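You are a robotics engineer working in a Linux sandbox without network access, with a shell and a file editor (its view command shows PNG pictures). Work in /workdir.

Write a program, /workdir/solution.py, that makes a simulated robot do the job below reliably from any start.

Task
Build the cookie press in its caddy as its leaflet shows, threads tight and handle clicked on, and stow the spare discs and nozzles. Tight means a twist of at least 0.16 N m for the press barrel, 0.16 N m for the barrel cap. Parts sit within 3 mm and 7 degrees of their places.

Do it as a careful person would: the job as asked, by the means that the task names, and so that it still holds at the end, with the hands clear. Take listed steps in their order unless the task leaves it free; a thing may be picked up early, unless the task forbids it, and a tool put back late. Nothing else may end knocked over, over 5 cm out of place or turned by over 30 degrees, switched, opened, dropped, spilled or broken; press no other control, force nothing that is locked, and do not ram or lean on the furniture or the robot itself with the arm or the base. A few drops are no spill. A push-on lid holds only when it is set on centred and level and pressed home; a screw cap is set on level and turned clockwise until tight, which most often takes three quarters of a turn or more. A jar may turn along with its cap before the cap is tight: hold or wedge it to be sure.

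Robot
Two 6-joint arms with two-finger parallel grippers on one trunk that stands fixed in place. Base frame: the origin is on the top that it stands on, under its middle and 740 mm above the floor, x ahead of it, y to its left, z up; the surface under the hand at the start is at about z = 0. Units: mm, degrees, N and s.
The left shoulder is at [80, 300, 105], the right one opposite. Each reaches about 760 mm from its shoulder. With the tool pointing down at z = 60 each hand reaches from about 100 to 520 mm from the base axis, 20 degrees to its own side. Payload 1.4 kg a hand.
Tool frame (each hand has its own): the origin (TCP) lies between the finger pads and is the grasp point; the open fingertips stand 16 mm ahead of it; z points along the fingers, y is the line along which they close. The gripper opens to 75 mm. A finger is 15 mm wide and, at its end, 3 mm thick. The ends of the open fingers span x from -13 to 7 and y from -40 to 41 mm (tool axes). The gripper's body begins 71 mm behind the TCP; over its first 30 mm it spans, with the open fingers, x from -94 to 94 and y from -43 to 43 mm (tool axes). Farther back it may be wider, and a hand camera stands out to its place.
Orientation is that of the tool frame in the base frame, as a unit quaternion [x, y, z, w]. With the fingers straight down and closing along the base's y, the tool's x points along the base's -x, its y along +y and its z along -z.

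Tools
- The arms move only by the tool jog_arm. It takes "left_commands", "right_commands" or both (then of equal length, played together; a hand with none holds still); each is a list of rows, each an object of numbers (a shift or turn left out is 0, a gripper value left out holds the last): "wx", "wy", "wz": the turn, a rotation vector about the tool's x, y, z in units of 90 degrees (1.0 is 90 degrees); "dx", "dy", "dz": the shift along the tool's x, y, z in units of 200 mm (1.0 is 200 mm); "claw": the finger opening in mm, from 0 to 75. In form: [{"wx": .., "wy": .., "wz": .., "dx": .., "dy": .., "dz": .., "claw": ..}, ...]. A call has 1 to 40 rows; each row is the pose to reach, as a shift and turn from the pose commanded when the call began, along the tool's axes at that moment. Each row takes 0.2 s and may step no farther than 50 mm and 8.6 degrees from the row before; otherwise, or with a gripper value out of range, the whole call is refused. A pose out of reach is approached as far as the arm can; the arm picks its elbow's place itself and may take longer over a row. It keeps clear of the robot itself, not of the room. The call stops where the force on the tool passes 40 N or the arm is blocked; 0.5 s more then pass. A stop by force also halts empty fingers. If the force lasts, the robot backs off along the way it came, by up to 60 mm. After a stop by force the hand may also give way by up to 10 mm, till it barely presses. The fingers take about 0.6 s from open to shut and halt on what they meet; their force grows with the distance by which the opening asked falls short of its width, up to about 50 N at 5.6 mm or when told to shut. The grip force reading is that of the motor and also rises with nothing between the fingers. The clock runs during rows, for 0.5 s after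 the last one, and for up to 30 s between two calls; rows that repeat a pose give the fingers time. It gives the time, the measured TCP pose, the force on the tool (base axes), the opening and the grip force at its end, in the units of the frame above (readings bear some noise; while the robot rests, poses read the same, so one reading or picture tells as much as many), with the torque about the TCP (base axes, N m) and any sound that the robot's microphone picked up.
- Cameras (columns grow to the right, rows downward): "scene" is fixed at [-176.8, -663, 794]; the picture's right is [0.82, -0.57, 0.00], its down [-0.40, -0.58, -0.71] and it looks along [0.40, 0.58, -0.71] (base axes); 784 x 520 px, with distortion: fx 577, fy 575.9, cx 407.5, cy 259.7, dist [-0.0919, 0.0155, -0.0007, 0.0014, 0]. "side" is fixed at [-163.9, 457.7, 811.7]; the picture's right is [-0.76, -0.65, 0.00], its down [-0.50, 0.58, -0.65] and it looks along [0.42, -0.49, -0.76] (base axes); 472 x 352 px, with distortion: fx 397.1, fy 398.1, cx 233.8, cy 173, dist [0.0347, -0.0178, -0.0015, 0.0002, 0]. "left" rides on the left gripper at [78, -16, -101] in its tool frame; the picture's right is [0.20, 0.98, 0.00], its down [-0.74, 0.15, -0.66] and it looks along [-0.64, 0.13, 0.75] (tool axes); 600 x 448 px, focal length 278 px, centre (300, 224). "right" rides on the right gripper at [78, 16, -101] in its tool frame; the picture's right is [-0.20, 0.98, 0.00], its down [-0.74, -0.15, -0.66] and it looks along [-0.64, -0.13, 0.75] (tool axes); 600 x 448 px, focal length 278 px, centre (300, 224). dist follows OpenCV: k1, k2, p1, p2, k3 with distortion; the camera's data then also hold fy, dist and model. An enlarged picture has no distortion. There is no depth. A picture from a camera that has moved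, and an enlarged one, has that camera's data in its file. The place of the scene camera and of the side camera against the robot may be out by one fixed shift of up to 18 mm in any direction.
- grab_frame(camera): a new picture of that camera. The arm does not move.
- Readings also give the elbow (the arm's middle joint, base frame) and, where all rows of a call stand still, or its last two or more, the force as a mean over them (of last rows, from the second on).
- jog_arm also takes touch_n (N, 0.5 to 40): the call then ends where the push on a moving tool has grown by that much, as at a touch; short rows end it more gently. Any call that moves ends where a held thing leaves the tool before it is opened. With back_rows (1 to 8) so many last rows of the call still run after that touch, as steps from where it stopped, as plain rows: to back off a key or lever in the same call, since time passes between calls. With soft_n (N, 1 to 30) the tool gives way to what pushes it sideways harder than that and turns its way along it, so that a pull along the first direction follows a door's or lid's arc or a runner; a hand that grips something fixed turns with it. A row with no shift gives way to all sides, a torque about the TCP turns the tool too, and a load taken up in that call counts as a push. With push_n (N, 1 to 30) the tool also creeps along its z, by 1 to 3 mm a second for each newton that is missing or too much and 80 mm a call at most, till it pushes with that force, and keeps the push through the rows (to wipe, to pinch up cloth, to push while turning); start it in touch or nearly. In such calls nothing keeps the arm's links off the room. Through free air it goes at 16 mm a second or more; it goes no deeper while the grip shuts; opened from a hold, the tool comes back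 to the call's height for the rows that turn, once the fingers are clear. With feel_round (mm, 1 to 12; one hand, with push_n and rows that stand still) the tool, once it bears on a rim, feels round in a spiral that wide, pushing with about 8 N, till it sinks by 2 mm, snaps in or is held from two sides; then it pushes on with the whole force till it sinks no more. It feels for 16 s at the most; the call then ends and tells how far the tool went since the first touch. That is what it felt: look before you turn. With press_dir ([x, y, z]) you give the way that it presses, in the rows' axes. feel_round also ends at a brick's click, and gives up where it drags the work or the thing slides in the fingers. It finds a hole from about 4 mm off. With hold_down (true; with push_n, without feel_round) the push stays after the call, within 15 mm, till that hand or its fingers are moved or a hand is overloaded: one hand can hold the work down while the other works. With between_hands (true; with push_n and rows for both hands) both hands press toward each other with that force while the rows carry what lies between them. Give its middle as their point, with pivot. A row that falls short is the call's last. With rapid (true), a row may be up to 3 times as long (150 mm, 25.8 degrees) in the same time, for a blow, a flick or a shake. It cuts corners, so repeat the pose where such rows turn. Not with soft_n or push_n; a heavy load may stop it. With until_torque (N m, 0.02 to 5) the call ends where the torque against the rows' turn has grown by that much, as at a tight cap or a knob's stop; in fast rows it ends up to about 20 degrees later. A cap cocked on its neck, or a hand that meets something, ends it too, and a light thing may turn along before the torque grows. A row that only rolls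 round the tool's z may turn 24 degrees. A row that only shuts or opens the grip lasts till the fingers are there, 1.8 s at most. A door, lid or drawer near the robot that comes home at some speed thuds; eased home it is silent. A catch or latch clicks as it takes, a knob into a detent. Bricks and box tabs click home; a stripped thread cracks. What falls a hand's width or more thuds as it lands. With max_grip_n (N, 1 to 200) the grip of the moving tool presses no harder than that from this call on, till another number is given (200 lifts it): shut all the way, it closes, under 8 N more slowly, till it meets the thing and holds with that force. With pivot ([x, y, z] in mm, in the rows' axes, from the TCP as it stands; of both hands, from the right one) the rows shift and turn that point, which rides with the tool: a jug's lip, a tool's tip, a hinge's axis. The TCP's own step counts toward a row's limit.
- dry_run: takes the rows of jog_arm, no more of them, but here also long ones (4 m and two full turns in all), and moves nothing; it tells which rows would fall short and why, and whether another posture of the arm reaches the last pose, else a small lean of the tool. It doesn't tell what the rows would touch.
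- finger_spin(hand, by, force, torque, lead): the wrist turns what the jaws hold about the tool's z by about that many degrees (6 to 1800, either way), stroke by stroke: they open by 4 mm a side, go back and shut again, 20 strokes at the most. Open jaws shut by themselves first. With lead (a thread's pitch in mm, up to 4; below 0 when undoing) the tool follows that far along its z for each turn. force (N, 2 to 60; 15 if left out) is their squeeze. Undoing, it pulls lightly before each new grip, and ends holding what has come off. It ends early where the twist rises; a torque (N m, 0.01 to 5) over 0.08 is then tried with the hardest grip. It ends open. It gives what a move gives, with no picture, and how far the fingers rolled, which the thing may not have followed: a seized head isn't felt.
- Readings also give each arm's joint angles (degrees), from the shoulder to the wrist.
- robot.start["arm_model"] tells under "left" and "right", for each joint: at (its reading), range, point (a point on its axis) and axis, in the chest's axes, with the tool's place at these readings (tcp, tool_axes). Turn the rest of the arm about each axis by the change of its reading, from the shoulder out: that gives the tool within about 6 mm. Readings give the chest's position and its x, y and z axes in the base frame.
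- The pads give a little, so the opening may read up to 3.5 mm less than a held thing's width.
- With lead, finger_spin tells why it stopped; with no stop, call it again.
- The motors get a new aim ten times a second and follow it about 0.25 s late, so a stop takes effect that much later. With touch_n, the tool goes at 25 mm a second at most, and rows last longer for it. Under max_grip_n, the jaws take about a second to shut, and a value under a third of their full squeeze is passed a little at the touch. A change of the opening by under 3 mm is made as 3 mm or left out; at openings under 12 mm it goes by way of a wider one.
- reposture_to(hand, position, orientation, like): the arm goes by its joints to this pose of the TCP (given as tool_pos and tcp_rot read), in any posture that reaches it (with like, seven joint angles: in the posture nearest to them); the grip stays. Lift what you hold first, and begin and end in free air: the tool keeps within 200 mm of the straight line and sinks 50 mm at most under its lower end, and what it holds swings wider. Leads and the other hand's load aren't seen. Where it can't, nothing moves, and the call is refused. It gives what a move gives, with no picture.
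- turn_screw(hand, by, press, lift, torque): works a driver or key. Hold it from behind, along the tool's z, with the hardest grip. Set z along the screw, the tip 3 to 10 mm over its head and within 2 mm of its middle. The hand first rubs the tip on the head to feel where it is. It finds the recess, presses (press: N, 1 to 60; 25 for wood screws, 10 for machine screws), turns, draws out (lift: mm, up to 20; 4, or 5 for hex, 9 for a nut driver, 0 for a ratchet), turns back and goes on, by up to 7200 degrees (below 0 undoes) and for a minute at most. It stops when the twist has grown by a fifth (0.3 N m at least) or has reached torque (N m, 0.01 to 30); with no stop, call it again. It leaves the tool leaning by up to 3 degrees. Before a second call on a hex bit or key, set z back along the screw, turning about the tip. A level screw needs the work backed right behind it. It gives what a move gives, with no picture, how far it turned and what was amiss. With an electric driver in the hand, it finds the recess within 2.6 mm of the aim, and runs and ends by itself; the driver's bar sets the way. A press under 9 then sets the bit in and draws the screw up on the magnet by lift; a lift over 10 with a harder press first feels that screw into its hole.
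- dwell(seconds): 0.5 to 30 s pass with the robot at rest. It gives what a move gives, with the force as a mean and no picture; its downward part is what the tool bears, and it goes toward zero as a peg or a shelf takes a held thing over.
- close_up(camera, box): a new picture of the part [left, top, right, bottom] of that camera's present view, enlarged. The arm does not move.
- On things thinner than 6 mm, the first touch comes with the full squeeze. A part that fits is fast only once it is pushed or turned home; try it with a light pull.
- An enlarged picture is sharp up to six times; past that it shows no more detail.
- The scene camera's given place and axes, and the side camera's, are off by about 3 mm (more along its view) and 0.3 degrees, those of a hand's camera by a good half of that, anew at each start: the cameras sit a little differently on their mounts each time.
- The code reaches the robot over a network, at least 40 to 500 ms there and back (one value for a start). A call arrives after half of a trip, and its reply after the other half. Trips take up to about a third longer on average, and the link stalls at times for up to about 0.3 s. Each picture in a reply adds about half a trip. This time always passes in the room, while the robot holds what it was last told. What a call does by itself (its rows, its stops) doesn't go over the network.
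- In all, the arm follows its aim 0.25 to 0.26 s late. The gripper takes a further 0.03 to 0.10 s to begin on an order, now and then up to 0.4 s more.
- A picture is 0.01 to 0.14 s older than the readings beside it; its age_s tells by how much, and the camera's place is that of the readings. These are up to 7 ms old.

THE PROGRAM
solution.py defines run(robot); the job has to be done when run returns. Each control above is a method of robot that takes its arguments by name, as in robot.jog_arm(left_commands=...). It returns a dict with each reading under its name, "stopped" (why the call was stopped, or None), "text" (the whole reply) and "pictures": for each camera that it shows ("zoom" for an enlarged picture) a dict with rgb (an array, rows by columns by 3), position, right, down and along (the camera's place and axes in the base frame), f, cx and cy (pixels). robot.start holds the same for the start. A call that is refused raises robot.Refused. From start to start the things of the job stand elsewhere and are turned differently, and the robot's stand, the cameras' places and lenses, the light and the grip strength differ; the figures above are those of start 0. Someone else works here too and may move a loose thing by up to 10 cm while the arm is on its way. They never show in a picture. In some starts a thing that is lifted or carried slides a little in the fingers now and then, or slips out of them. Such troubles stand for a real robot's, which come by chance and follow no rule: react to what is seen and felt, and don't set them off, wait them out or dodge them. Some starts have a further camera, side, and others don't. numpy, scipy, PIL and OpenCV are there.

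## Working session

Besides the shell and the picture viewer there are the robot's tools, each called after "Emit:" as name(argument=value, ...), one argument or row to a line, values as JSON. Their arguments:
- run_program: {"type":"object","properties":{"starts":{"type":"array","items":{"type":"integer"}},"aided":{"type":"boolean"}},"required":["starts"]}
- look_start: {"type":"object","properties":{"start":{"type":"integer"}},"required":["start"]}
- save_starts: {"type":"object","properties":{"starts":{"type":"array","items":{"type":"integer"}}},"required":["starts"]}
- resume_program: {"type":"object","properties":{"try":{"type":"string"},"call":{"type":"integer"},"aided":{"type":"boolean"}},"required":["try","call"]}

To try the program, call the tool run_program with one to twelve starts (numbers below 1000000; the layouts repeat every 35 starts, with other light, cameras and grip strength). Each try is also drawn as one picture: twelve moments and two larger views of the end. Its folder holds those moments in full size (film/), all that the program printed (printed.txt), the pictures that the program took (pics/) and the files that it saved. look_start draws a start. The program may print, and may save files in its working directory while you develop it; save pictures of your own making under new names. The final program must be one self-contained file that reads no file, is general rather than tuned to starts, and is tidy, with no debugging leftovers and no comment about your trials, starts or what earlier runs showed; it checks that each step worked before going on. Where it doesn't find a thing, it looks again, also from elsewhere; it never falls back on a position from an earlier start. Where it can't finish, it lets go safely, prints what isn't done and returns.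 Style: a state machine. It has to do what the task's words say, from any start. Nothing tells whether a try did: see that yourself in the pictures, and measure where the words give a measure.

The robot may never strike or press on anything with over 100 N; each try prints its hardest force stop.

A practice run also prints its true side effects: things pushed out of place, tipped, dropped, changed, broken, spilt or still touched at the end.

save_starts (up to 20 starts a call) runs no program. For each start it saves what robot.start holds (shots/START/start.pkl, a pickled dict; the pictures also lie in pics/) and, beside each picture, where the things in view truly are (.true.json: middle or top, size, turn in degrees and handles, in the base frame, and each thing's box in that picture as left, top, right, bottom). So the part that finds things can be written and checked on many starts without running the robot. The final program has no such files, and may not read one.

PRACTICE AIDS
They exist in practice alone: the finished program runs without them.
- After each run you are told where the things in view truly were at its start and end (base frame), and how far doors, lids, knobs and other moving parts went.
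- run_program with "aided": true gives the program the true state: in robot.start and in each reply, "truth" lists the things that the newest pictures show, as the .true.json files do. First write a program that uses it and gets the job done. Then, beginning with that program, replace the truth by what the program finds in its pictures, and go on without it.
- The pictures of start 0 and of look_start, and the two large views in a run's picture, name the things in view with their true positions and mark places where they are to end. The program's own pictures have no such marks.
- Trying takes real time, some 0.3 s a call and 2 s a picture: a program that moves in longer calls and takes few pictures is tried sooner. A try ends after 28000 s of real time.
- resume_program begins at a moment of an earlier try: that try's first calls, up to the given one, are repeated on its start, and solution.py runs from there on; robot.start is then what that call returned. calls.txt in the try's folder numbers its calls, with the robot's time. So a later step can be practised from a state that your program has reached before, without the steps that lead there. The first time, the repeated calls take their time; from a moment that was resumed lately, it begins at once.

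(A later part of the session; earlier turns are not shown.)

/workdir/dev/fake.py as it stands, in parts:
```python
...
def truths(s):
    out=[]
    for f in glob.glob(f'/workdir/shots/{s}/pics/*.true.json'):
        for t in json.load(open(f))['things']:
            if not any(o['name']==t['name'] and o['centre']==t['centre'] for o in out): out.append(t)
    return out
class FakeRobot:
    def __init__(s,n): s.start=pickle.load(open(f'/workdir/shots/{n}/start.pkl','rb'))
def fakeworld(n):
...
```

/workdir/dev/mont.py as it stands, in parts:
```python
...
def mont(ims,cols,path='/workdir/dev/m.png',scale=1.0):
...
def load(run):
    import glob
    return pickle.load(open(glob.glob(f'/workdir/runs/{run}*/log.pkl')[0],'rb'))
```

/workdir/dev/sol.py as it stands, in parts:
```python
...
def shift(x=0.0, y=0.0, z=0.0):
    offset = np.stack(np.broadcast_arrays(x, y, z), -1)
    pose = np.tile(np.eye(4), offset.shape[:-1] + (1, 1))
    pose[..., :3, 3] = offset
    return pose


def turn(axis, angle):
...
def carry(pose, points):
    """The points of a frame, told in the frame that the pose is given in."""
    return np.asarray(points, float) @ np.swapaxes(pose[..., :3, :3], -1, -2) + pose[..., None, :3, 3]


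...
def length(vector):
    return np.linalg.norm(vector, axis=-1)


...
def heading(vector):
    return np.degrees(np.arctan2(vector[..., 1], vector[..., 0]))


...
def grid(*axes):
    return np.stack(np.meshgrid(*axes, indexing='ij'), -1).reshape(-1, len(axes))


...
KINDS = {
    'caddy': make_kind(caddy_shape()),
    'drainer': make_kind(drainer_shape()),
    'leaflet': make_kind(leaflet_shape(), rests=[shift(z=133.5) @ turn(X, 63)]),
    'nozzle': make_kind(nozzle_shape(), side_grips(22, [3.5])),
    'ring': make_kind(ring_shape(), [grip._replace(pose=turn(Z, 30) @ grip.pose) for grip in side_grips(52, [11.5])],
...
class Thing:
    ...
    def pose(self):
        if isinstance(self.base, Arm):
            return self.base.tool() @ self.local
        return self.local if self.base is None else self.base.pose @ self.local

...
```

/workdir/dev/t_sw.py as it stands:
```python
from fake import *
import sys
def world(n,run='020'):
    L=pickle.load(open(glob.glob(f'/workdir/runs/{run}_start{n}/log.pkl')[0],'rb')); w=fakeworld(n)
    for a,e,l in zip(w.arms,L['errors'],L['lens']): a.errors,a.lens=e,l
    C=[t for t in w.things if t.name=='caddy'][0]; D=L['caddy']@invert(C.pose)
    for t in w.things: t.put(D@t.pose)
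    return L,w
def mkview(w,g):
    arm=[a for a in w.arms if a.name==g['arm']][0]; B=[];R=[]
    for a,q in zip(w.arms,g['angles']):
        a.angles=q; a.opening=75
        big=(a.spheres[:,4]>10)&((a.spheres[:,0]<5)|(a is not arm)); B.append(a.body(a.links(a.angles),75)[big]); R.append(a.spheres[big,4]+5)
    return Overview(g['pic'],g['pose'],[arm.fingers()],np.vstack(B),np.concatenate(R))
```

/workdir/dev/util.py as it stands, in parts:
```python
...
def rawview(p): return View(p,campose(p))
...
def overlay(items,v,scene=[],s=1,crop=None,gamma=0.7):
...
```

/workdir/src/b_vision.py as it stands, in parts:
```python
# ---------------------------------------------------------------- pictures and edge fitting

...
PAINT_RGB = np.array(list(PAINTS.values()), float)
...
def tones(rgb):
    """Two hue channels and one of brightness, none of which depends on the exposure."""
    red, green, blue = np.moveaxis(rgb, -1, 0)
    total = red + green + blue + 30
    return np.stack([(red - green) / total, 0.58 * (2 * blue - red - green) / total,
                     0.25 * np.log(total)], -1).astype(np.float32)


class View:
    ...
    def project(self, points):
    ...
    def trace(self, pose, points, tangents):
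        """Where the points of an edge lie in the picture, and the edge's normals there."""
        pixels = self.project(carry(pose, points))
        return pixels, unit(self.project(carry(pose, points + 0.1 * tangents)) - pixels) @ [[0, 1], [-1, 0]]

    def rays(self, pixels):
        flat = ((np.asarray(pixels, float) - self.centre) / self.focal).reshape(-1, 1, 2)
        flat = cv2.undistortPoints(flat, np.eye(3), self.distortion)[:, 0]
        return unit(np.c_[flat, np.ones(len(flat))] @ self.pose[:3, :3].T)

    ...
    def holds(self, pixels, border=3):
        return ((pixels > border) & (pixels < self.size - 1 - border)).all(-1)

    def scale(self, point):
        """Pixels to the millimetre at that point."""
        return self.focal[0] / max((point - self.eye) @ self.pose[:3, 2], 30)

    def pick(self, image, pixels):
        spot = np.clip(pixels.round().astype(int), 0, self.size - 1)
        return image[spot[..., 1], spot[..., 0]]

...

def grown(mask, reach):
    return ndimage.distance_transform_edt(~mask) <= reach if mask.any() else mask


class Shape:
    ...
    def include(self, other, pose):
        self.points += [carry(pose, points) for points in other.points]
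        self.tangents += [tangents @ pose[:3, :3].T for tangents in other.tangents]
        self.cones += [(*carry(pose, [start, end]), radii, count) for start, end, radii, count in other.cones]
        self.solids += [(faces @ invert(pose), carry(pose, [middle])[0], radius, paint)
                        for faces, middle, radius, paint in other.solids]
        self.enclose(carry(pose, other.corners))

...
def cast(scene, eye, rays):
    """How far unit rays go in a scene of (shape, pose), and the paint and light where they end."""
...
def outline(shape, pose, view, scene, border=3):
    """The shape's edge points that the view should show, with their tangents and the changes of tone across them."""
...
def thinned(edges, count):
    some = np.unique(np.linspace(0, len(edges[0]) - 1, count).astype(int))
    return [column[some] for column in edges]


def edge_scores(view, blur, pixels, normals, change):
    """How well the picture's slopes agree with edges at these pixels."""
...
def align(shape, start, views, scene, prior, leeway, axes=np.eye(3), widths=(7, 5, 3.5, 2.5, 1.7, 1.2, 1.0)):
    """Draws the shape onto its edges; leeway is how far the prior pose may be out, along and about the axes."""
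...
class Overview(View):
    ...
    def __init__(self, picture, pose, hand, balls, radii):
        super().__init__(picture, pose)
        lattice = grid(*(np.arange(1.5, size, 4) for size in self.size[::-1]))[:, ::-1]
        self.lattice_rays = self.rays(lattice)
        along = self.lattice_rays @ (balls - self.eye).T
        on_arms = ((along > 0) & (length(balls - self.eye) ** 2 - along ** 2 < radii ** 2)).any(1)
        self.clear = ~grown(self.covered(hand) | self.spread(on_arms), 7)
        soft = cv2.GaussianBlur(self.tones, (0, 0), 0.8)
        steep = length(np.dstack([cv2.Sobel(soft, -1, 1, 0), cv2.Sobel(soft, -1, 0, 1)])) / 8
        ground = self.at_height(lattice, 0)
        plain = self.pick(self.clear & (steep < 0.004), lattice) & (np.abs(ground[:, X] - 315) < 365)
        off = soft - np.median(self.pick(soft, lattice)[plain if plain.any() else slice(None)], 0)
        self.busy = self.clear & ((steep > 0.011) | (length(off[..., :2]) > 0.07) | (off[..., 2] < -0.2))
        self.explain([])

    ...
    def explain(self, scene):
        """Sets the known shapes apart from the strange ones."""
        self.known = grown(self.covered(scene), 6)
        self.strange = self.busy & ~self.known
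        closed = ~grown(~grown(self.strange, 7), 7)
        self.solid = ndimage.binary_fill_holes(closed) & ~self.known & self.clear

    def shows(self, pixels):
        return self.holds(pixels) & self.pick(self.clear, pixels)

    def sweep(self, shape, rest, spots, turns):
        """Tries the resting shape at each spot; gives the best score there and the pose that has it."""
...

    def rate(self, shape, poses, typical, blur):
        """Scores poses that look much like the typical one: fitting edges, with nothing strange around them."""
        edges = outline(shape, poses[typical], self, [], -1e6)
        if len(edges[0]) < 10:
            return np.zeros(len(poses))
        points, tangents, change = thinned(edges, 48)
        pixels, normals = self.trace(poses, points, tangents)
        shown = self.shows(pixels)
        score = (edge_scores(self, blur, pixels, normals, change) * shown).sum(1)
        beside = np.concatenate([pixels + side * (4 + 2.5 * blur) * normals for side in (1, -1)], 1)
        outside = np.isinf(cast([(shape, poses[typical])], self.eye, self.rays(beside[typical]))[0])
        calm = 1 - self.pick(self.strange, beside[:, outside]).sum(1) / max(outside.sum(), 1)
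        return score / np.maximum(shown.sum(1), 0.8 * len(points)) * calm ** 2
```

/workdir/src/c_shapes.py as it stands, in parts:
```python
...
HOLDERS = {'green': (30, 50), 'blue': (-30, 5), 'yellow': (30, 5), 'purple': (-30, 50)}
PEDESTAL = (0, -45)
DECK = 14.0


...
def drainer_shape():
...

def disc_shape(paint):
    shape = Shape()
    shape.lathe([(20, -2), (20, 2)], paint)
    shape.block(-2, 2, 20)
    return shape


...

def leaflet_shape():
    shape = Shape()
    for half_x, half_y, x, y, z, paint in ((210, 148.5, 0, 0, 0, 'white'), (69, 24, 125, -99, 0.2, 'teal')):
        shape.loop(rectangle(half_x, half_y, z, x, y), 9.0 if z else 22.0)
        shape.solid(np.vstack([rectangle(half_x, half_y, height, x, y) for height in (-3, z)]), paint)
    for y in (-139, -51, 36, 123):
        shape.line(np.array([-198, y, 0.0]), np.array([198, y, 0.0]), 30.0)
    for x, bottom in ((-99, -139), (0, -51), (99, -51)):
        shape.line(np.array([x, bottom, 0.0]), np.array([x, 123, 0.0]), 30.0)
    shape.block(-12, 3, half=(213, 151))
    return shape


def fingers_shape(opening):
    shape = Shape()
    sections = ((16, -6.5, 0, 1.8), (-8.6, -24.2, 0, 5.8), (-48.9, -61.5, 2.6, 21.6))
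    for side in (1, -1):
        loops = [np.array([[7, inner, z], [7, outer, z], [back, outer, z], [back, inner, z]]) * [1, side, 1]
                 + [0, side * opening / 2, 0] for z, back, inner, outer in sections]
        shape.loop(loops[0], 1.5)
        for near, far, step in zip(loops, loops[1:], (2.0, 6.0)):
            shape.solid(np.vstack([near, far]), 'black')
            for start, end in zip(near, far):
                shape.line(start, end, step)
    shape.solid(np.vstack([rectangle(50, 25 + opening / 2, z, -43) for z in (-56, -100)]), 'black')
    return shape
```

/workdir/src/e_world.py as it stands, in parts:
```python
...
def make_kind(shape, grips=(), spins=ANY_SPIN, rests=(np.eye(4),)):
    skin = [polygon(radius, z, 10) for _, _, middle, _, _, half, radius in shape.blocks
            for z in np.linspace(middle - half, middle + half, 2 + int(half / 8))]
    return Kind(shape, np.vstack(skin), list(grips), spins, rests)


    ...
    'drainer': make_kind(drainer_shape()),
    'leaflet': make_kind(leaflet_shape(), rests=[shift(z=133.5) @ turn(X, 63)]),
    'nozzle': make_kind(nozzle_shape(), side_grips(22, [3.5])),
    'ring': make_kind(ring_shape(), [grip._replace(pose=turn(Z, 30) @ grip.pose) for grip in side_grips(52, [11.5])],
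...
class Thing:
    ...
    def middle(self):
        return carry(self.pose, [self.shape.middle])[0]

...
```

```bash
cd /workdir/dev; cat > t5.py <<'E'
from t_sw import *
K=KINDS['leaflet']; ims=[]
for n in range(int(sys.argv[1]),35,2):
    s=pickle.load(open(f'/workdir/shots/{n}/start.pkl','rb')); v=rawview(s['pictures']['scene']); cy=[t for t in truths(n) if 'caddy' in t['name']][0]['centre'][1]
    G=grid(np.arange(480,660,8.),np.arange(cy-300,cy+300,8.),np.arange(-110,-69,4.)); poses=shift(G[:,0],G[:,1])@turn(Z,G[:,2])@K.rests[0]
    pts,tan,ch=thinned(outline(K.shape,poses[len(poses)//2],v,[],-1e6),120); px,nr=v.trace(poses,pts,tan)
    sc=(edge_scores(v,1.5,px,nr,ch)*v.holds(px)).mean(1); T=poses[sc.argmax()]
    f=align(K.shape,T,[v],[],T,(12,12,8,1,1,4)); print(n,f.pose[:3,3].round(),round(f.pose[1,3]-cy),heading(f.pose[:3,0]).round(1),round(sc.max(),2),round(f.match,2),flush=True)
    if n<12: ims.append(overlay([(K.shape,f.pose)],v,crop=400))
if sys.argv[1]=='0': mont(ims,3)
E
export OMP_NUM_THREADS=1 OPENBLAS_NUM_THREADS=1; python t5.py 0 > o1.txt 2>&1 & python t5.py 1 > o2.txt 2>&1; wait; paste o1.txt o2.txt
```

```text
0 [ 574. -118.  141.] 45 -90.0 0.26 0.57	1 [ 571. -269.  142.] -72 -91.1 0.35 0.67
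2 [556. -19. 136.] 86 -109.4 0.27 0.52	3 [549. -21. 137.] -16 -86.6 0.32 0.63
4 [598. -26. 124.] -32 -91.3 0.37 0.71	5 [495. 289. 132.] 288 -97.5 0.25 0.46
6 [593. -83. 136.] -11 -91.6 0.44 0.71	7 [540. -84. 136.] -63 -88.7 0.28 0.65
8 [ 565. -325.  146.] -7 -86.0 0.4 0.73	9 [ 601. -121.  137.] 1 -88.8 0.47 0.77
10 [537.  27. 138.] 43 -93.9 0.34 0.59	11 [ 618. -146.  145.] 120 -89.5 0.37 0.67
12 [558. -26. 136.] -63 -90.3 0.35 0.66	13 [587.  82. 137.] 80 -90.8 0.29 0.67
14 [587. -21. 151.] -1 -85.2 0.41 0.69	15 [556. -69. 137.] 51 -90.0 0.45 0.74
16 [ 517. -138.  144.] -89 -87.0 0.3 0.69	17 [611. -26. 134.] -62 -90.0 0.27 0.6
18 [598. 151. 132.] 115 -81.2 0.24 0.46	19 [568. 293. 130.] 94 -103.4 0.27 0.52
20 [ 602. -225.  134.] -24 -90.5 0.37 0.7	21 [580. 109. 134.] 46 -89.3 0.35 0.63
22 [531. -95. 142.] -39 -89.9 0.41 0.7	23 [ 596. -212.  139.] -4 -92.2 0.41 0.7
24 [ 570. -408.  139.] -5 -92.1 0.28 0.64	25 [575.  54. 136.] -31 -94.3 0.27 0.57
26 [549. -57. 137.] 70 -94.2 0.27 0.48	27 [ 584. -513.  138.] 0 -91.3 0.53 0.8
28 [ 571. -119.  139.] -16 -90.3 0.32 0.63	29 [ 606. -232.  140.] -101 -91.0 0.3 0.73
30 [535. -45. 136.] 15 -90.7 0.25 0.53	31 [597. -50. 138.] -31 -85.1 0.46 0.75
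32 [482.  67. 137.] 231 -108.5 0.25 0.43	33 [ 581. -126.  129.] -6 -84.9 0.44 0.75
34 [602. 105. 135.] 165 -89.4 0.32 0.59	
```

View /workdir/dev/m.png

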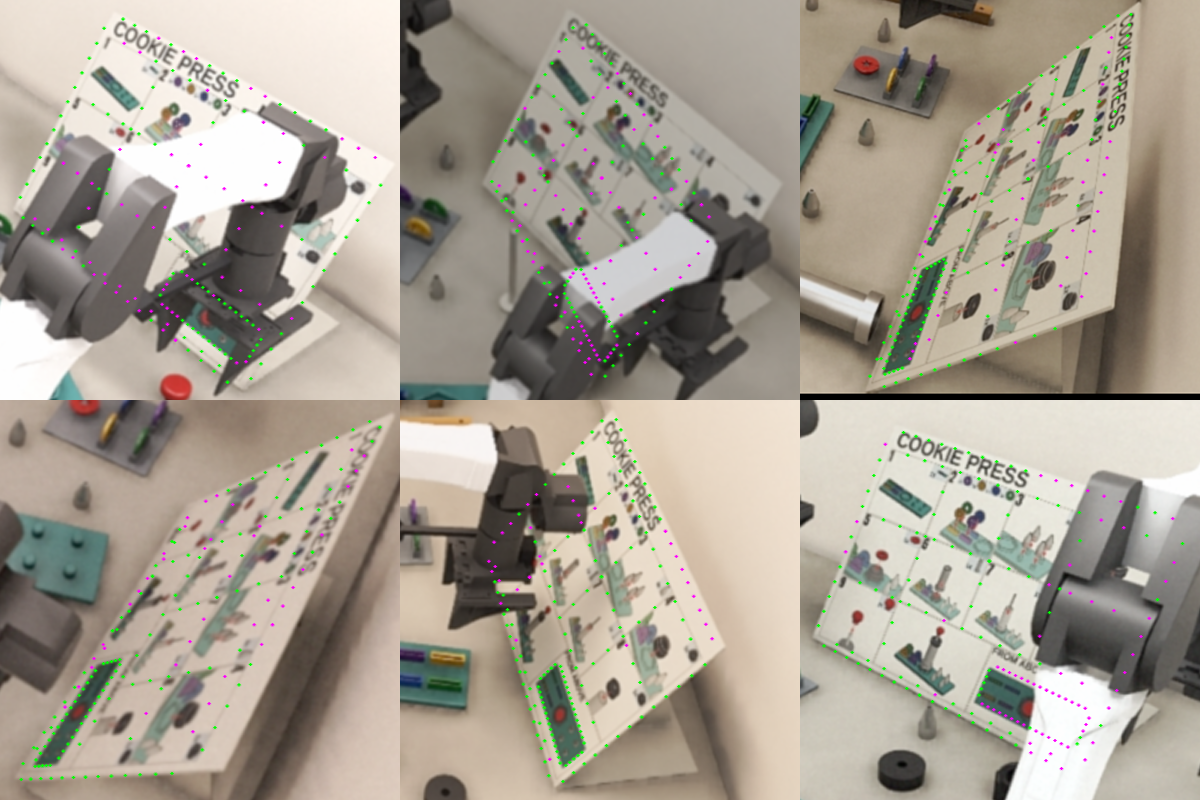

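```bash
cd /workdir; python - <<'E'
p='src/c_shapes.py'; s=open(p).read()
i=s.index('def leaflet_shape'); j=s.index('def fingers_shape')
s=s[:i]+s[j:]
s=s.replace('''def disc_shape(paint):''','''def loaded_drainer_shape():
    shape = drainer_shape()
    for paint, place in DRAINER_PLACES.items():
        shape.include(disc_shape(paint), place)
    return shape


def disc_shape(paint):''')
s=s.replace('''DECK = 14.0
''','''DRAINER_PLACES = {'red': shift(*PEDESTAL, 18), **{paint: shift(*at, 26) @ turn(X, 90) for paint, at in HOLDERS.items()}}
DECK = 14.0
''')
open(p,'w').write(s)
p='src/e_world.py'; s=open(p).read()
s=s.replace("""    'leaflet': make_kind(leaflet_shape(), rests=[shift(z=133.5) @ turn(X, 63)]),\n""","")
open(p,'w').write(s)
E
cd dev; cat > t2.py <<'E'
from t_sw import *
SPEC={'caddy':(KINDS['caddy'].shape,np.eye(4),np.arange(0,360,6.),10),
 'drainer':(loaded_drainer_shape(),np.eye(4),np.arange(0,360,10.),8),
 'ring':(KINDS['ring'].shape,np.eye(4),np.arange(0,60,15.),4),**{k:(KINDS[k].shape,np.eye(4),[0],3) for k in('cap','handle')},
 'barrel':(KINDS['barrel'].shape,KINDS['barrel'].rests[1],np.arange(0,360,10.),6),**{k:(KINDS[k].shape,np.eye(4),[0],3) for k in('plunger','nozzle')}}
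def busy_spots(v,sh,rest,step):
    spots=grid(np.arange(-40,650,step),np.arange(-950,750,step),[0.]); mid=carry(rest,[sh.middle])[0]; P=spots+[0,0,mid[2]]
    px=v.project(P); d=length(P-v.eye)
    return spots[v.shows(px)&(d<620)&v.pick(grown(v.solid,3),px)]
def peaks(spots,sc,n,gap):
    out=[]; sc=sc.copy()
    while len(out)<n and sc.max()>0.1: k=sc.argmax(); out.append(k); sc[length(spots-spots[k])<gap]=0
    return out
if __name__=='__main__':
  n=int(sys.argv[1]); L,w=world(n); vs=[mkview(w,st[0]) for st in L['stops']]; scene=[]; ims=[]
  for k in SPEC:
    sh,rest,turns,step=SPEC[k]; t0=time.time(); out=[]; tr=[t.middle[:2] for t in w.things if t.name==k]
    for v in vs:
        v.explain(scene); spots=busy_spots(v,sh,rest,step)
        if not len(spots): out.append('-'); continue
        sc,poses=v.sweep(sh,rest,spots,turns); o=[]
        for i in peaks(spots,sc,5 if k=='nozzle' else 2,30):
            f=align(sh,poses[i],[v],scene,poses[i],(8,8,2,0.5,0.5,6),widths=(5,3,2,1.2,1)); good=min(length(p-spots[i,:2]) for p in tr)<25
            o.append(('*' if good else '')+f'{100*sc[i]:.0f}:{100*f.match:.0f}')
            if not good and sc[i]>0.28 and k in('barrel','plunger','nozzle'): ims.append(overlay([(sh,f.pose)],v,crop=200))
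        out.append(','.join(o))
    print(n,k,f'{(time.time()-t0)/len(vs):.1f}s',' | '.join(out),flush=True)
    scene+=[(sh,t.pose) for t in w.things if t.name==k]
  mont(ims[:32],8,f'/workdir/dev/m{n}.png')
E
export OMP_NUM_THREADS=1 OPENBLAS_NUM_THREADS=1; python -c "import util"; (python t2.py 0) > o1.txt 2>&1 & (python t2.py 1) > o2.txt 2>&1; wait; cat o1.txt o2.txt
```

```text
0 caddy 2.8s *14:66,10:13 |  |  | *14:74 | 12:25 |  |  | 
0 drainer 1.8s *28:72,16:17 | *38:64 |  |  | *43:61,13:19 | *15:70 |  | *18:68
0 ring 0.3s *43:75,17:76 | 20:46,*14:79 | *44:65,17:32 | 52:53,14:33 | *18:76,16:26 | 14:24,13:27 | 18:43,16:41 | 16:23,16:33
0 cap 0.1s 14:26,12:26 | 20:42,15:31 | 19:42,15:41 | *61:76,21:45 | 19:39,17:27 | 17:45,15:37 | 20:48,16:39 | 14:30,13:41
0 handle 0.1s *25:66 | 15:32,12:31 |  | *43:68 |  | 16:33 | 10:35 | 
0 barrel 1.0s 52:62,30:55 | 32:64,24:60 | 38:55,24:40 | 45:60,33:48 | 29:65,28:55 | 48:47,30:52 | 23:55,22:47 | 27:61,25:57
0 plunger 0.2s 25:68,20:57 | 22:65,22:57 | 19:62,*17:62 | 40:54,37:41 | 26:39,24:54 | 27:58,27:44 | 23:48,23:47 | 20:67,18:56
0 nozzle 0.2s *45:85,16:65,15:51,14:48,13:50 | *35:85,*35:84,*34:84,25:55,16:72 | 21:52,17:49,17:50,13:51 | 19:50,17:52,17:58,16:68,16:66 | *37:85,*35:85,27:41,24:59,22:43 | *43:84,*39:82,25:66,14:65,14:57 | 19:54,19:58,18:50,14:57,13:61 | 23:54,20:65,19:61,18:58,18:65
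1 caddy 2.7s *14:65,13:34 | 10:17 | *22:66,12:19 | *12:61 |  |  | 12:19 | 
1 drainer 1.8s *25:55 | *26:71,13:21 | 15:29,11:17 |  |  |  |  | 
1 ring 0.4s 13:29,12:28 | 15:27,14:26 | 42:62,*38:75 | *46:49,15:30 | 14:36,12:21 | 41:47,19:25 | 13:37,11:32 | *25:66,10:35
1 cap 0.2s 15:35,15:28 | 14:23,14:27 | *60:86,17:41 | 18:50 | 19:35,15:28 | *49:84,17:28 | 12:49 | 12:38,11:41
1 handle 0.1s  |  |  | 13:24 | 14:45 | *34:66 |  | 11:25,10:37
1 barrel 1.1s 36:54,34:55 | 32:50,27:52 | 37:49,37:52 | 29:42,28:67 | 33:50,29:56 | 40:41,33:58 | 25:44,22:72 | *33:71,25:42
1 plunger 0.2s 33:59,30:60 | 23:58,20:44 | 39:48,38:47 | 29:51,21:65 | 16:44,13:52 | *29:83,17:23 | 20:51,13:51 | 24:34,20:55
1 nozzle 0.2s *34:85,*33:85,23:61,19:50,18:65 | *43:84,*43:84,*32:86,13:40,13:42 | *39:85,*31:86,25:58,20:57,18:48 | 19:29,17:47,17:59,15:35,15:61 | *47:85,21:62,12:63,10:30 | 25:55,23:44,18:50,16:50,16:47 | 23:53,21:59,18:51,14:59,11:51 | 24:53,21:43,20:51,20:48,19:63
```

View /workdir/dev/m0.png

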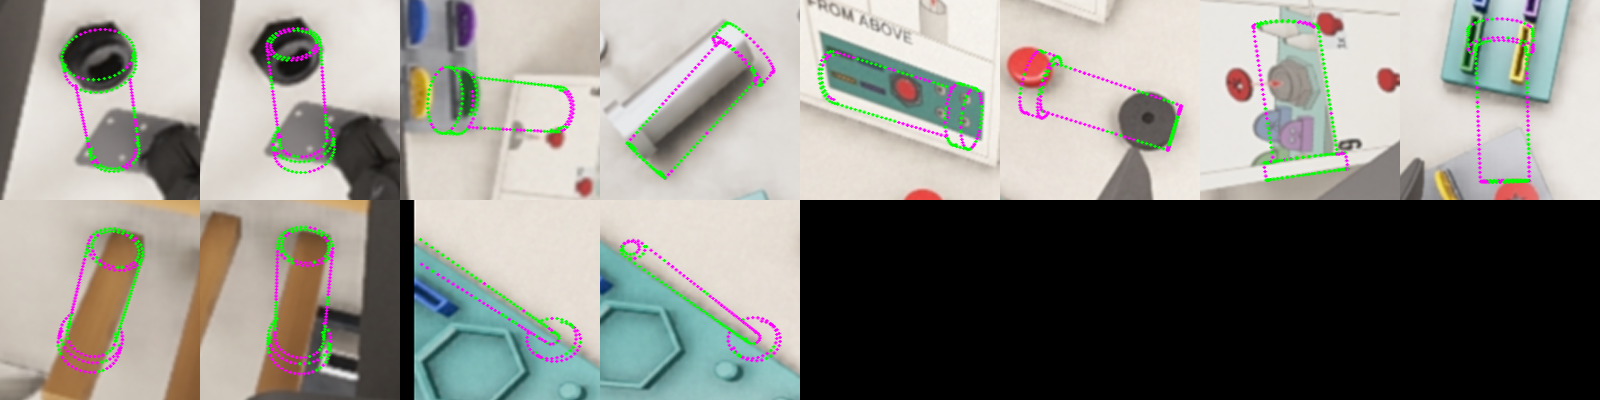

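```bash
cd /workdir; python - <<'E'
p='src/b_vision.py'; s=open(p).read()
s=s.replace('''        self.busy = self.clear & ((steep > 0.011) | (length(off[..., :2]) > 0.07) | (off[..., 2] < -0.2))
''','''        self.hues = off[..., :2]
        self.busy = self.clear & ((steep > 0.011) | (length(self.hues) > 0.07) | (off[..., 2] < -0.2))
''')
i=s.index('    def rate(')
s=s[:i]+'''    def rate(self, shape, poses, typical, blur):
        """Scores poses that look much like the typical one, by their edges and by what lies inside and outside."""
        edges = outline(shape, poses[typical], self, [], -1e6)
        if len(edges[0]) < 10:
            return np.zeros(len(poses))
        points, tangents, change = thinned(edges, 48)
        pixels, normals = self.trace(poses, points, tangents)
        shown = self.shows(pixels) & ~self.pick(self.known, pixels)
        sharp = (edge_scores(self, blur, pixels, normals, change) * shown).sum(1)
        beside = np.concatenate([pixels + side * (3 + 2 * blur) * normals for side in (1, -1)], 1)
        far, paint, _ = cast([(shape, poses[typical])], self.eye, self.rays(beside[typical]))
        outside, inside, shown_beside = np.isinf(far), np.isfinite(far), np.tile(shown, 2)
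        hues = tones(PAINT_RGB[paint])[:, :2]
        alike = np.exp(-(length(self.pick(self.hues, beside) - hues) / (0.1 + 0.5 * length(hues))) ** 2)
        return (sharp / np.maximum(shown.sum(1), 0.8 * len(points))
                * share(~self.pick(self.strange, beside), outside & shown_beside) ** 2
                * share(alike * self.pick(self.solid, beside), inside & shown_beside) ** 2)


'''
s=s.replace('''def grown(mask, reach):''','''def share(values, counted):
    return ((values * counted).sum(-1) + 1) / (counted.sum(-1) + 1)


def grown(mask, reach):''')
open(p,'w').write(s)
E
cd dev; sed -i 's/sc.max()>0.1:/sc.max()>0.05:/; s/sc\[i\]>0.28/sc[i]>0.16/' t2.py
export OMP_NUM_THREADS=1 OPENBLAS_NUM_THREADS=1; python -c "import util"; (python t2.py 0;python t2.py 6) > o1.txt 2>&1 & (python t2.py 1; python t2.py 27;python t2.py 8) > o2.txt 2>&1; wait; cat o1.txt o2.txt | sed 's/:[0-9]*//g'
```

```text
0 caddy 3.4s  |  | *5 | *22,8 |  |  |  | 
0 drainer 2.0s *7 | *21 |  |  | *12 |  |  | *6
0 ring 0.4s *38 | 10,*6 | *41,7 | 40 | *14,12 |  | 13,8 | 12,8
0 cap 0.2s  | 11,6 | 5,5 | *43 | 17,6 |  | 14,7 | 10,10
0 handle 0.2s  |  |  | *23 |  |  |  | 
0 barrel 1.3s 7,6 | 11,11 | 26,*16 | 11,10 | 17,15 | 6,6 | 15,13 | 19,16
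0 plunger 0.2s 8,5 | 14,11 | *14,11 | 10,10 | 13,11 | 21,21 | 9,8 | 12,11
0 nozzle 0.2s *28,10,7,6,*6 | *31,*27,*27,11,10 | 9,6,6,5 | 12,10,8,8,7 | *32,*31,19,15,13 | *33,*27,10,9,7 | 12,11,8,7,7 | 18,17,15,13,13
6 caddy 2.9s *19,6 |  |  |  |  |  | *15 | 
6 drainer 2.0s  | *23 |  |  |  | *40 |  | 
6 ring 0.4s 7,6 | 7,5 | 26,*20 | *34,15 | 12 | 9,7 | 35,8 | *30,20
6 cap 0.2s 10,5 | 7,6 | *26,5 | 21,19 | 16 | 9,9 | *45,9 | 21,9
6 handle 0.2s  |  | *11 | *6 |  |  |  | 
6 barrel 1.6s *18,14 | 16,14 | 11,11 | *23,16 | 9,8 | 21,19 | 22,*19 | 22,21
6 plunger 0.3s *36,*23 | 12,11 | *40,8 | 14,11 | 12,6 | 16,*15 | *31,20 | 11,10
6 nozzle 0.2s *34,*25,*17,12,11 | *28,*20,*19,12,9 | 11,8 | 14,11,8,8,8 | 16,13,8,8,7 | *33,*20,12,11,10 | *28,14,12,12,11 | 12,11,11,10,10
1 caddy 3.2s *7 |  | *13 | *20,11 |  |  |  | 
1 drainer 2.2s *17 | *23 |  |  |  |  |  | 
1 ring 0.4s 9,6 | 7 | 41,*33 | *41,11 | 10 | 30,15 | 7,6 | *16,6
1 cap 0.2s 12,6 | 5 | *50,12 | 11,8 | 6 | *43,13 | 6,6 | 7,7
1 handle 0.2s  |  |  |  |  | *16 |  | 
1 barrel 1.6s 26,15 | 13,10 | 12,10 | *21,20 | 6,6 | 21,13 | 27,17 | *23,17
1 plunger 0.2s 17,13 | 12,12 | 8,5 | 15,14 | 7 | *35,9 | 9,8 | 21,16
1 nozzle 0.2s *29,*27,12,9,9 | *32,*30,*22,8,7 | *37,*29 | 17,14,13,11,10 | *35,8,7,6,6 | 9,6,6,5,5 | 8,8,7,5,5 | 14,11,10,10,9
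27 caddy 3.1s  | *13 |  | *15 | *8,6 |  |  | 
27 drainer 2.1s *21 |  |  | *10 |  |  |  | *16
27 ring 0.5s 9,8 | *46,29 |  | 13,7 | 25,8 | *28,6 | 7 | 7,6
27 cap 0.2s 6 | *33 |  | 17,7 | *21,9 | 9 | 6,5 | 9,6
27 handle 0.2s  | *11 |  |  | *28 |  |  | 
27 barrel 1.5s 16,13 | 6 | 17,12 | *26,16 | 16,15 | *18,*7 | 15,14 | 22,18
27 plunger 0.2s 9,7 | *23,9 | 16,14 | 13,12 | *25,13 |  | 12,12 | 19,13
27 nozzle 0.2s *36,*30,*26,10,7 | *27,9,8,6 | *38,*30,18,*14,11 | *28,13,13,8,7 | 11,10,9,9,9 |  | 9,9,9,8,7 | *33,*28,*27,12,12
8 caddy 3.6s  | *13,5 |  |  |  |  |  | 
8 drainer 2.3s  |  | *23 |  |  |  |  | *12
8 ring 0.4s  | 23 | 7 | *25,6 |  | 6,6 |  | 
8 cap 0.2s  | *39 | 6 | 6 |  | 7,6 |  | 
8 handle 0.2s  |  |  |  |  |  |  | 
8 barrel 1.4s 14,13 | *20,9 | 11 | 8,7 | *15,15 | 25,21 | 12,8 | 17,13
8 plunger 0.2s 10,9 | 8,6 | 28,7 | *33,10 | 11 | 14,14 | 16,9 | 13,10
8 nozzle 0.2s *26,*17,10,7,7 | *19,8,7,5 | *24,*20,*16,15,11 | 10,8,7,7,7 | 8,8 | 10,10,10,10,9 | *27,*25,*18,16,14 | *21,14,10,10,9
```

```bash
cd /workdir/dev; cat > t3.py <<'E'
from t_sw import *
ims=[]
for n,k in ((0,0),(0,2),(0,3),(1,0),(1,3),(1,7),(6,0),(6,6),(8,1),(8,4),(27,3),(27,5)):
    L,w=world(n); v=mkview(w,L['stops'][k][0]); v.explain([(t.shape,t.pose) for t in w.things if t.name in('caddy','drainer',*DRAINER_PLACES)])
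    im=v.rgb.copy(); lab,_=ndimage.label(v.solid); edge=v.solid&~ndimage.binary_erosion(v.solid,iterations=2); im[edge]=(255,0,0); im[v.known]*=0.5; im[~v.clear]=0; ims.append(im.astype(np.uint8)[:330])
mont(ims,3,scale=0.85)
E
python t3.py
```

```text
(no output)
```

View /workdir/dev/m.png

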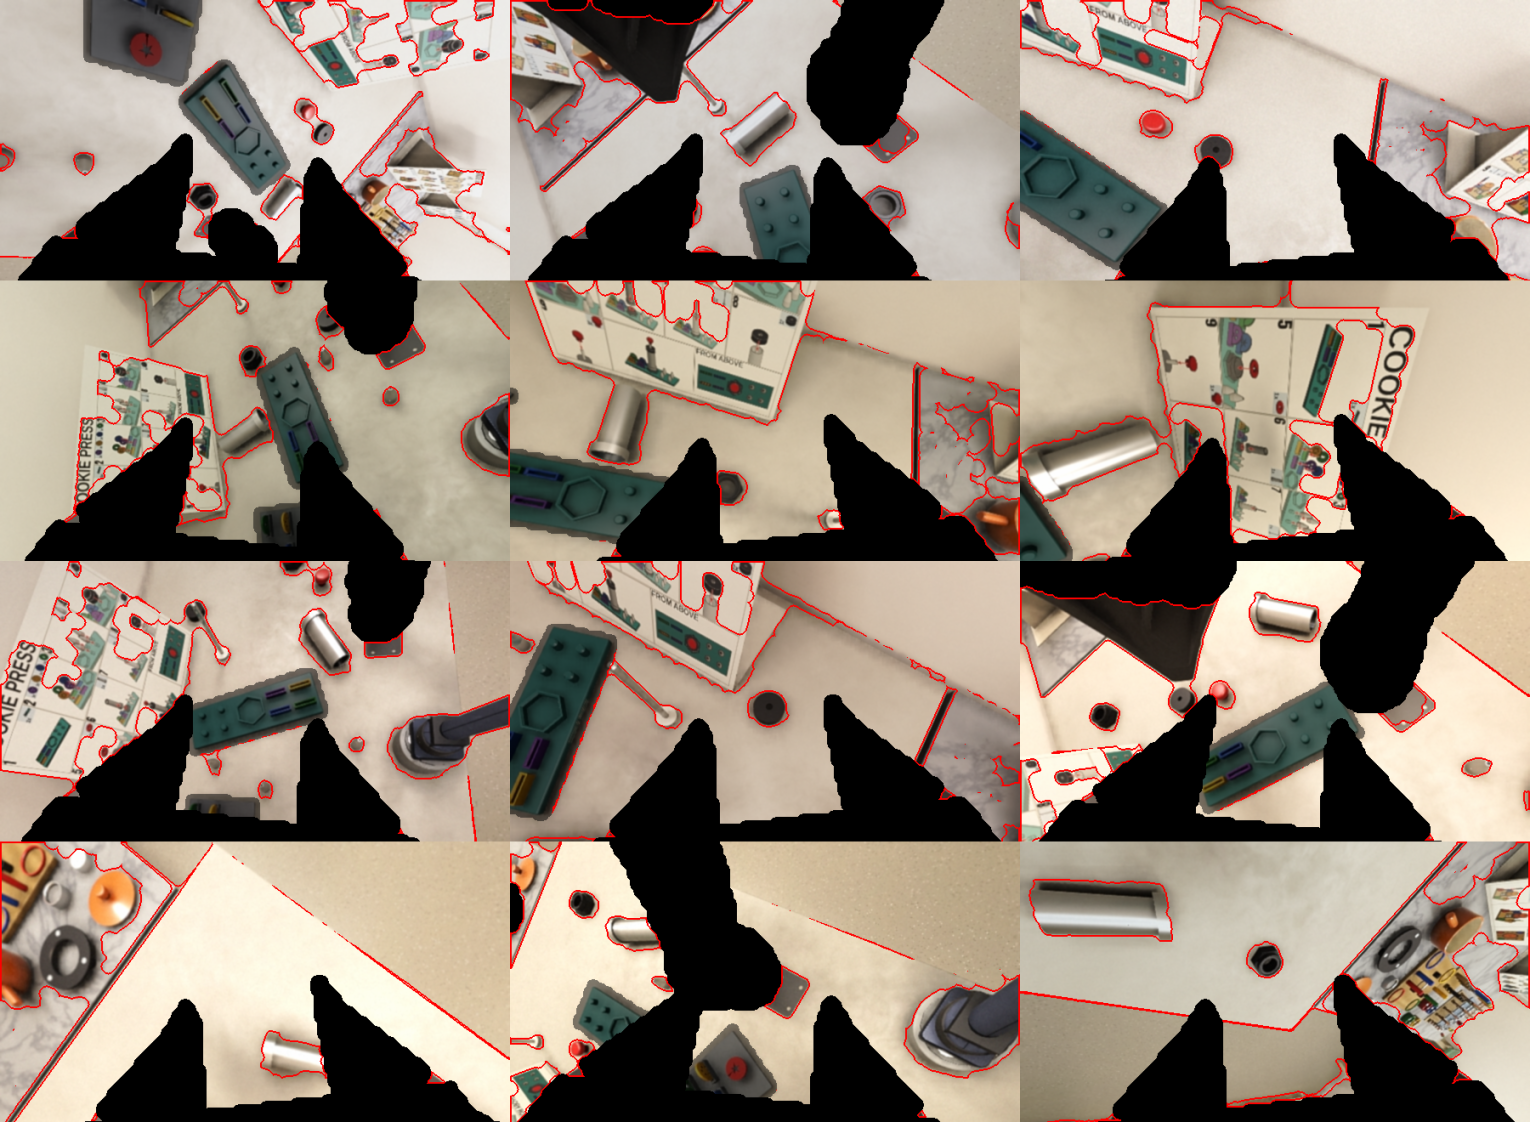

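```bash
cd /workdir; python - <<'E'
p='src/b_vision.py'; s=open(p).read()
i=s.index('    def rate(')
s=s[:i]+'''    def rate(self, shape, poses, typical, blur):
        """Scores poses that look much like the typical one, by their edges and by what lies inside and outside."""
        edges = outline(shape, poses[typical], self, [], -1e6)
        if len(edges[0]) < 10:
            return np.zeros(len(poses))
        points, tangents, change = thinned(edges, 44)
        pixels, normals = self.trace(poses, points, tangents)
        shown = self.shows(pixels) & ~self.pick(self.known, pixels)
        sharp = (edge_scores(self, blur, pixels, normals, change) * shown).sum(1) / np.maximum(shown.sum(1), 1)
        gap = 5 + 11 * self.scale(poses[typical, :3, 3])
        around = np.concatenate([pixels - gap * normals, pixels + gap * normals], 1)
        apart = length(around[typical, :, None] - pixels[typical]).min(1) > 0.9 * gap
        around = around[:, apart & np.isinf(cast([(shape, poses[typical])], self.eye, self.rays(around[typical]))[0])]
        within = pixels + np.resize([0.1, 0.3, 0.6], len(points))[:, None] * (pixels.mean(1, keepdims=True) - pixels)
        hues = tones(PAINT_RGB[cast([(shape, poses[typical])], self.eye, self.rays(within[typical]))[1]])[:, :2]
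        alike = np.exp(-(length(self.pick(self.hues, within) - hues) / (0.12 + 0.7 * length(hues))) ** 2)
        return ((sharp + 0.2) * np.minimum(shown.mean(1) / 0.8, 1) * share(alike, shown)
                * share(self.pick(self.solid, within), shown) ** 2
                * share(~self.pick(self.solid, around), self.shows(around)) ** 3)


'''
s=s.replace("return ((values * counted).sum(-1) + 1) / (counted.sum(-1) + 1)","return ((values * counted).sum(-1) + 0.5) / (counted.sum(-1) + 1)")
open(p,'w').write(s)
E
cd dev; sed -i 's/sc.max()>0.05:/sc.max()>0.1:/; s/sc\[i\]>0.16/sc[i]>0.2/' t2.py
export OMP_NUM_THREADS=1 OPENBLAS_NUM_THREADS=1; python -c "import util"; (python t2.py 0;python t2.py 6) > o1.txt 2>&1 & (python t2.py 1; python t2.py 27;python t2.py 8) > o2.txt 2>&1; wait; cat o1.txt o2.txt | sed 's/:[0-9]*//g'
```

```text
0 caddy 4.0s *13 |  | 10,10 | *33,18 | *10 |  |  | *20
0 drainer 2.4s *17 | *35 | 11,10 |  | *28,13 | *22 |  | *19
0 ring 0.4s *63,15 | 22,17 | *49,15 | 66,12 | 33,*32 | 13 | 22 | 
0 cap 0.2s 13,10 | 20,11 | 13 | *79,14 | 38 | 11,10 | 21 | 10
0 handle 0.1s *45 |  |  | *75 |  | 16,11 |  | 
0 barrel 1.4s 14,13 | 18,16 | *49,14 | 19,16 | 19,19 | 15,14 | 18,12 | 10,10
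0 plunger 0.2s  |  | 20,*15 | 13 | 14,13 | 22,14 | 19,11 | 
0 nozzle 0.2s *66,19,12,11 | *59,*58,*57,12,12 | 15,14,12,11 | 23,17,13,12,11 | *60,*54,20 | *64,*60,22,13,11 | 17,16,13,12,12 | 20,12
6 caddy 3.8s *35,11 |  |  |  |  |  | *18 | 
6 drainer 2.5s 14,14 | *50 |  | 13,12 | 13,11 | *50 | 11 | 
6 ring 0.4s 27,17 | 19,13 | 63,*42 | *78,29 | 31,12 | 18,13 | 64,20 | *69,23
6 cap 0.2s 27,17 | 12,12 | *81,16 | 29,27 | 36,11 | 18,17 | *82,16 | 29,17
6 handle 0.2s  |  | *50 | *27 |  | 14 |  | 
6 barrel 1.5s *54,31 | 19,14 | 18,13 | *50,26 | 15,15 | 15,14 | *33,33 | 18,15
6 plunger 0.3s *46,31 | 18,15 | *65 | 18,13 | 19 | *21,14 | *62,31 | 
6 nozzle 0.2s *58,*53,*52,19,13 | *55,*51,*30,14,11 | 11,10 | 23,22,20,15,13 | 17,12 | *62,*61,19 | *35,30,29,15,14 | 23,19,17,17,15
1 caddy 3.8s *17 |  | *22 | *16,14 |  |  |  | 
1 drainer 2.3s *27,11 | *35,17 |  |  |  | 11 |  | 
1 ring 0.4s 26,16 | 29,19 | *70,54 | *57,20 | 23 | 37,27 |  | *40,15
1 cap 0.2s 20,13 | 26,10 | *78,41 | 21 | 18 | *52,23 |  | 14
1 handle 0.2s  | 12 |  |  | 12,12 | *54 | 14 | 
1 barrel 1.6s *32,24 | 17,16 | 20,19 | *30,22 | 12 | 16,13 | *19,13 | *43,13
1 plunger 0.2s 33,19 | 19,16 | 17,12 | 20 |  | *29,12 |  | 
1 nozzle 0.2s *61,*59,22,15,15 | *66,*64,*54,18,14 | *64,*60,19,11 | 34,21,15 | *72,18 | 13,12 |  | 11
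27 caddy 4.0s  | *33,12 |  | *20 | 10 |  |  | 
27 drainer 2.5s *37,10 |  |  | *19,12 |  | 10 | 19,12 | *25,11
27 ring 0.4s 26,20 | *69,47 | 14,10 | 29,13 | 65,17 | *75,15 | 28,14 | 
27 cap 0.2s 18,15 | *60,12 | 13,12 | 23,15 | *81,16 |  | 24,13 | 11
27 handle 0.2s 14,13 | *46 | 17,16 |  | *84 |  | 18,16 | 
27 barrel 1.5s 23,17 | 11 | 11,10 | *55,38 | 13 | *52,12 | 22,18 | 15,10
27 plunger 0.2s 22,14 | *48,*23 | 15,12 | 22,11 | *56,25 |  | 10 | 16
27 nozzle 0.2s *64,*43,*40,30,21 | *65,39,13 | *60,*59,26,25,*20 | *56,19,15,14,12 |  | 12 | 22,21,20,18,16 | *69,*65,*59
8 caddy 3.8s *14 | *29,*13 |  |  |  |  |  | 11
8 drainer 2.4s *12 |  | *50 |  |  |  | 11 | *21,13
8 ring 0.4s 12 | 31,13 | 18 | *60,18 | 12 |  |  | 16,13
8 cap 0.2s 14,12 | *42,12 | 19 | 14,12 |  |  |  | 12,11
8 handle 0.2s  | *41 | 24,13 |  |  |  | 19 | 
8 barrel 1.4s 11 | *53,22 | 25,22 | 12 | *29,18 | 15,13 | 14,14 | 19,16
8 plunger 0.2s 12,10 | 13 | 34,14 | *53,22 |  | 12,11 | 22,11 | 14
8 nozzle 0.2s *56,*46,21,16 | *52,18,18,10 | *60,*57,*48,25,25 | 19,19,16,13,11 | 20 |  | *52,*51,*44,38,28 | *62,22,15,13,13
```

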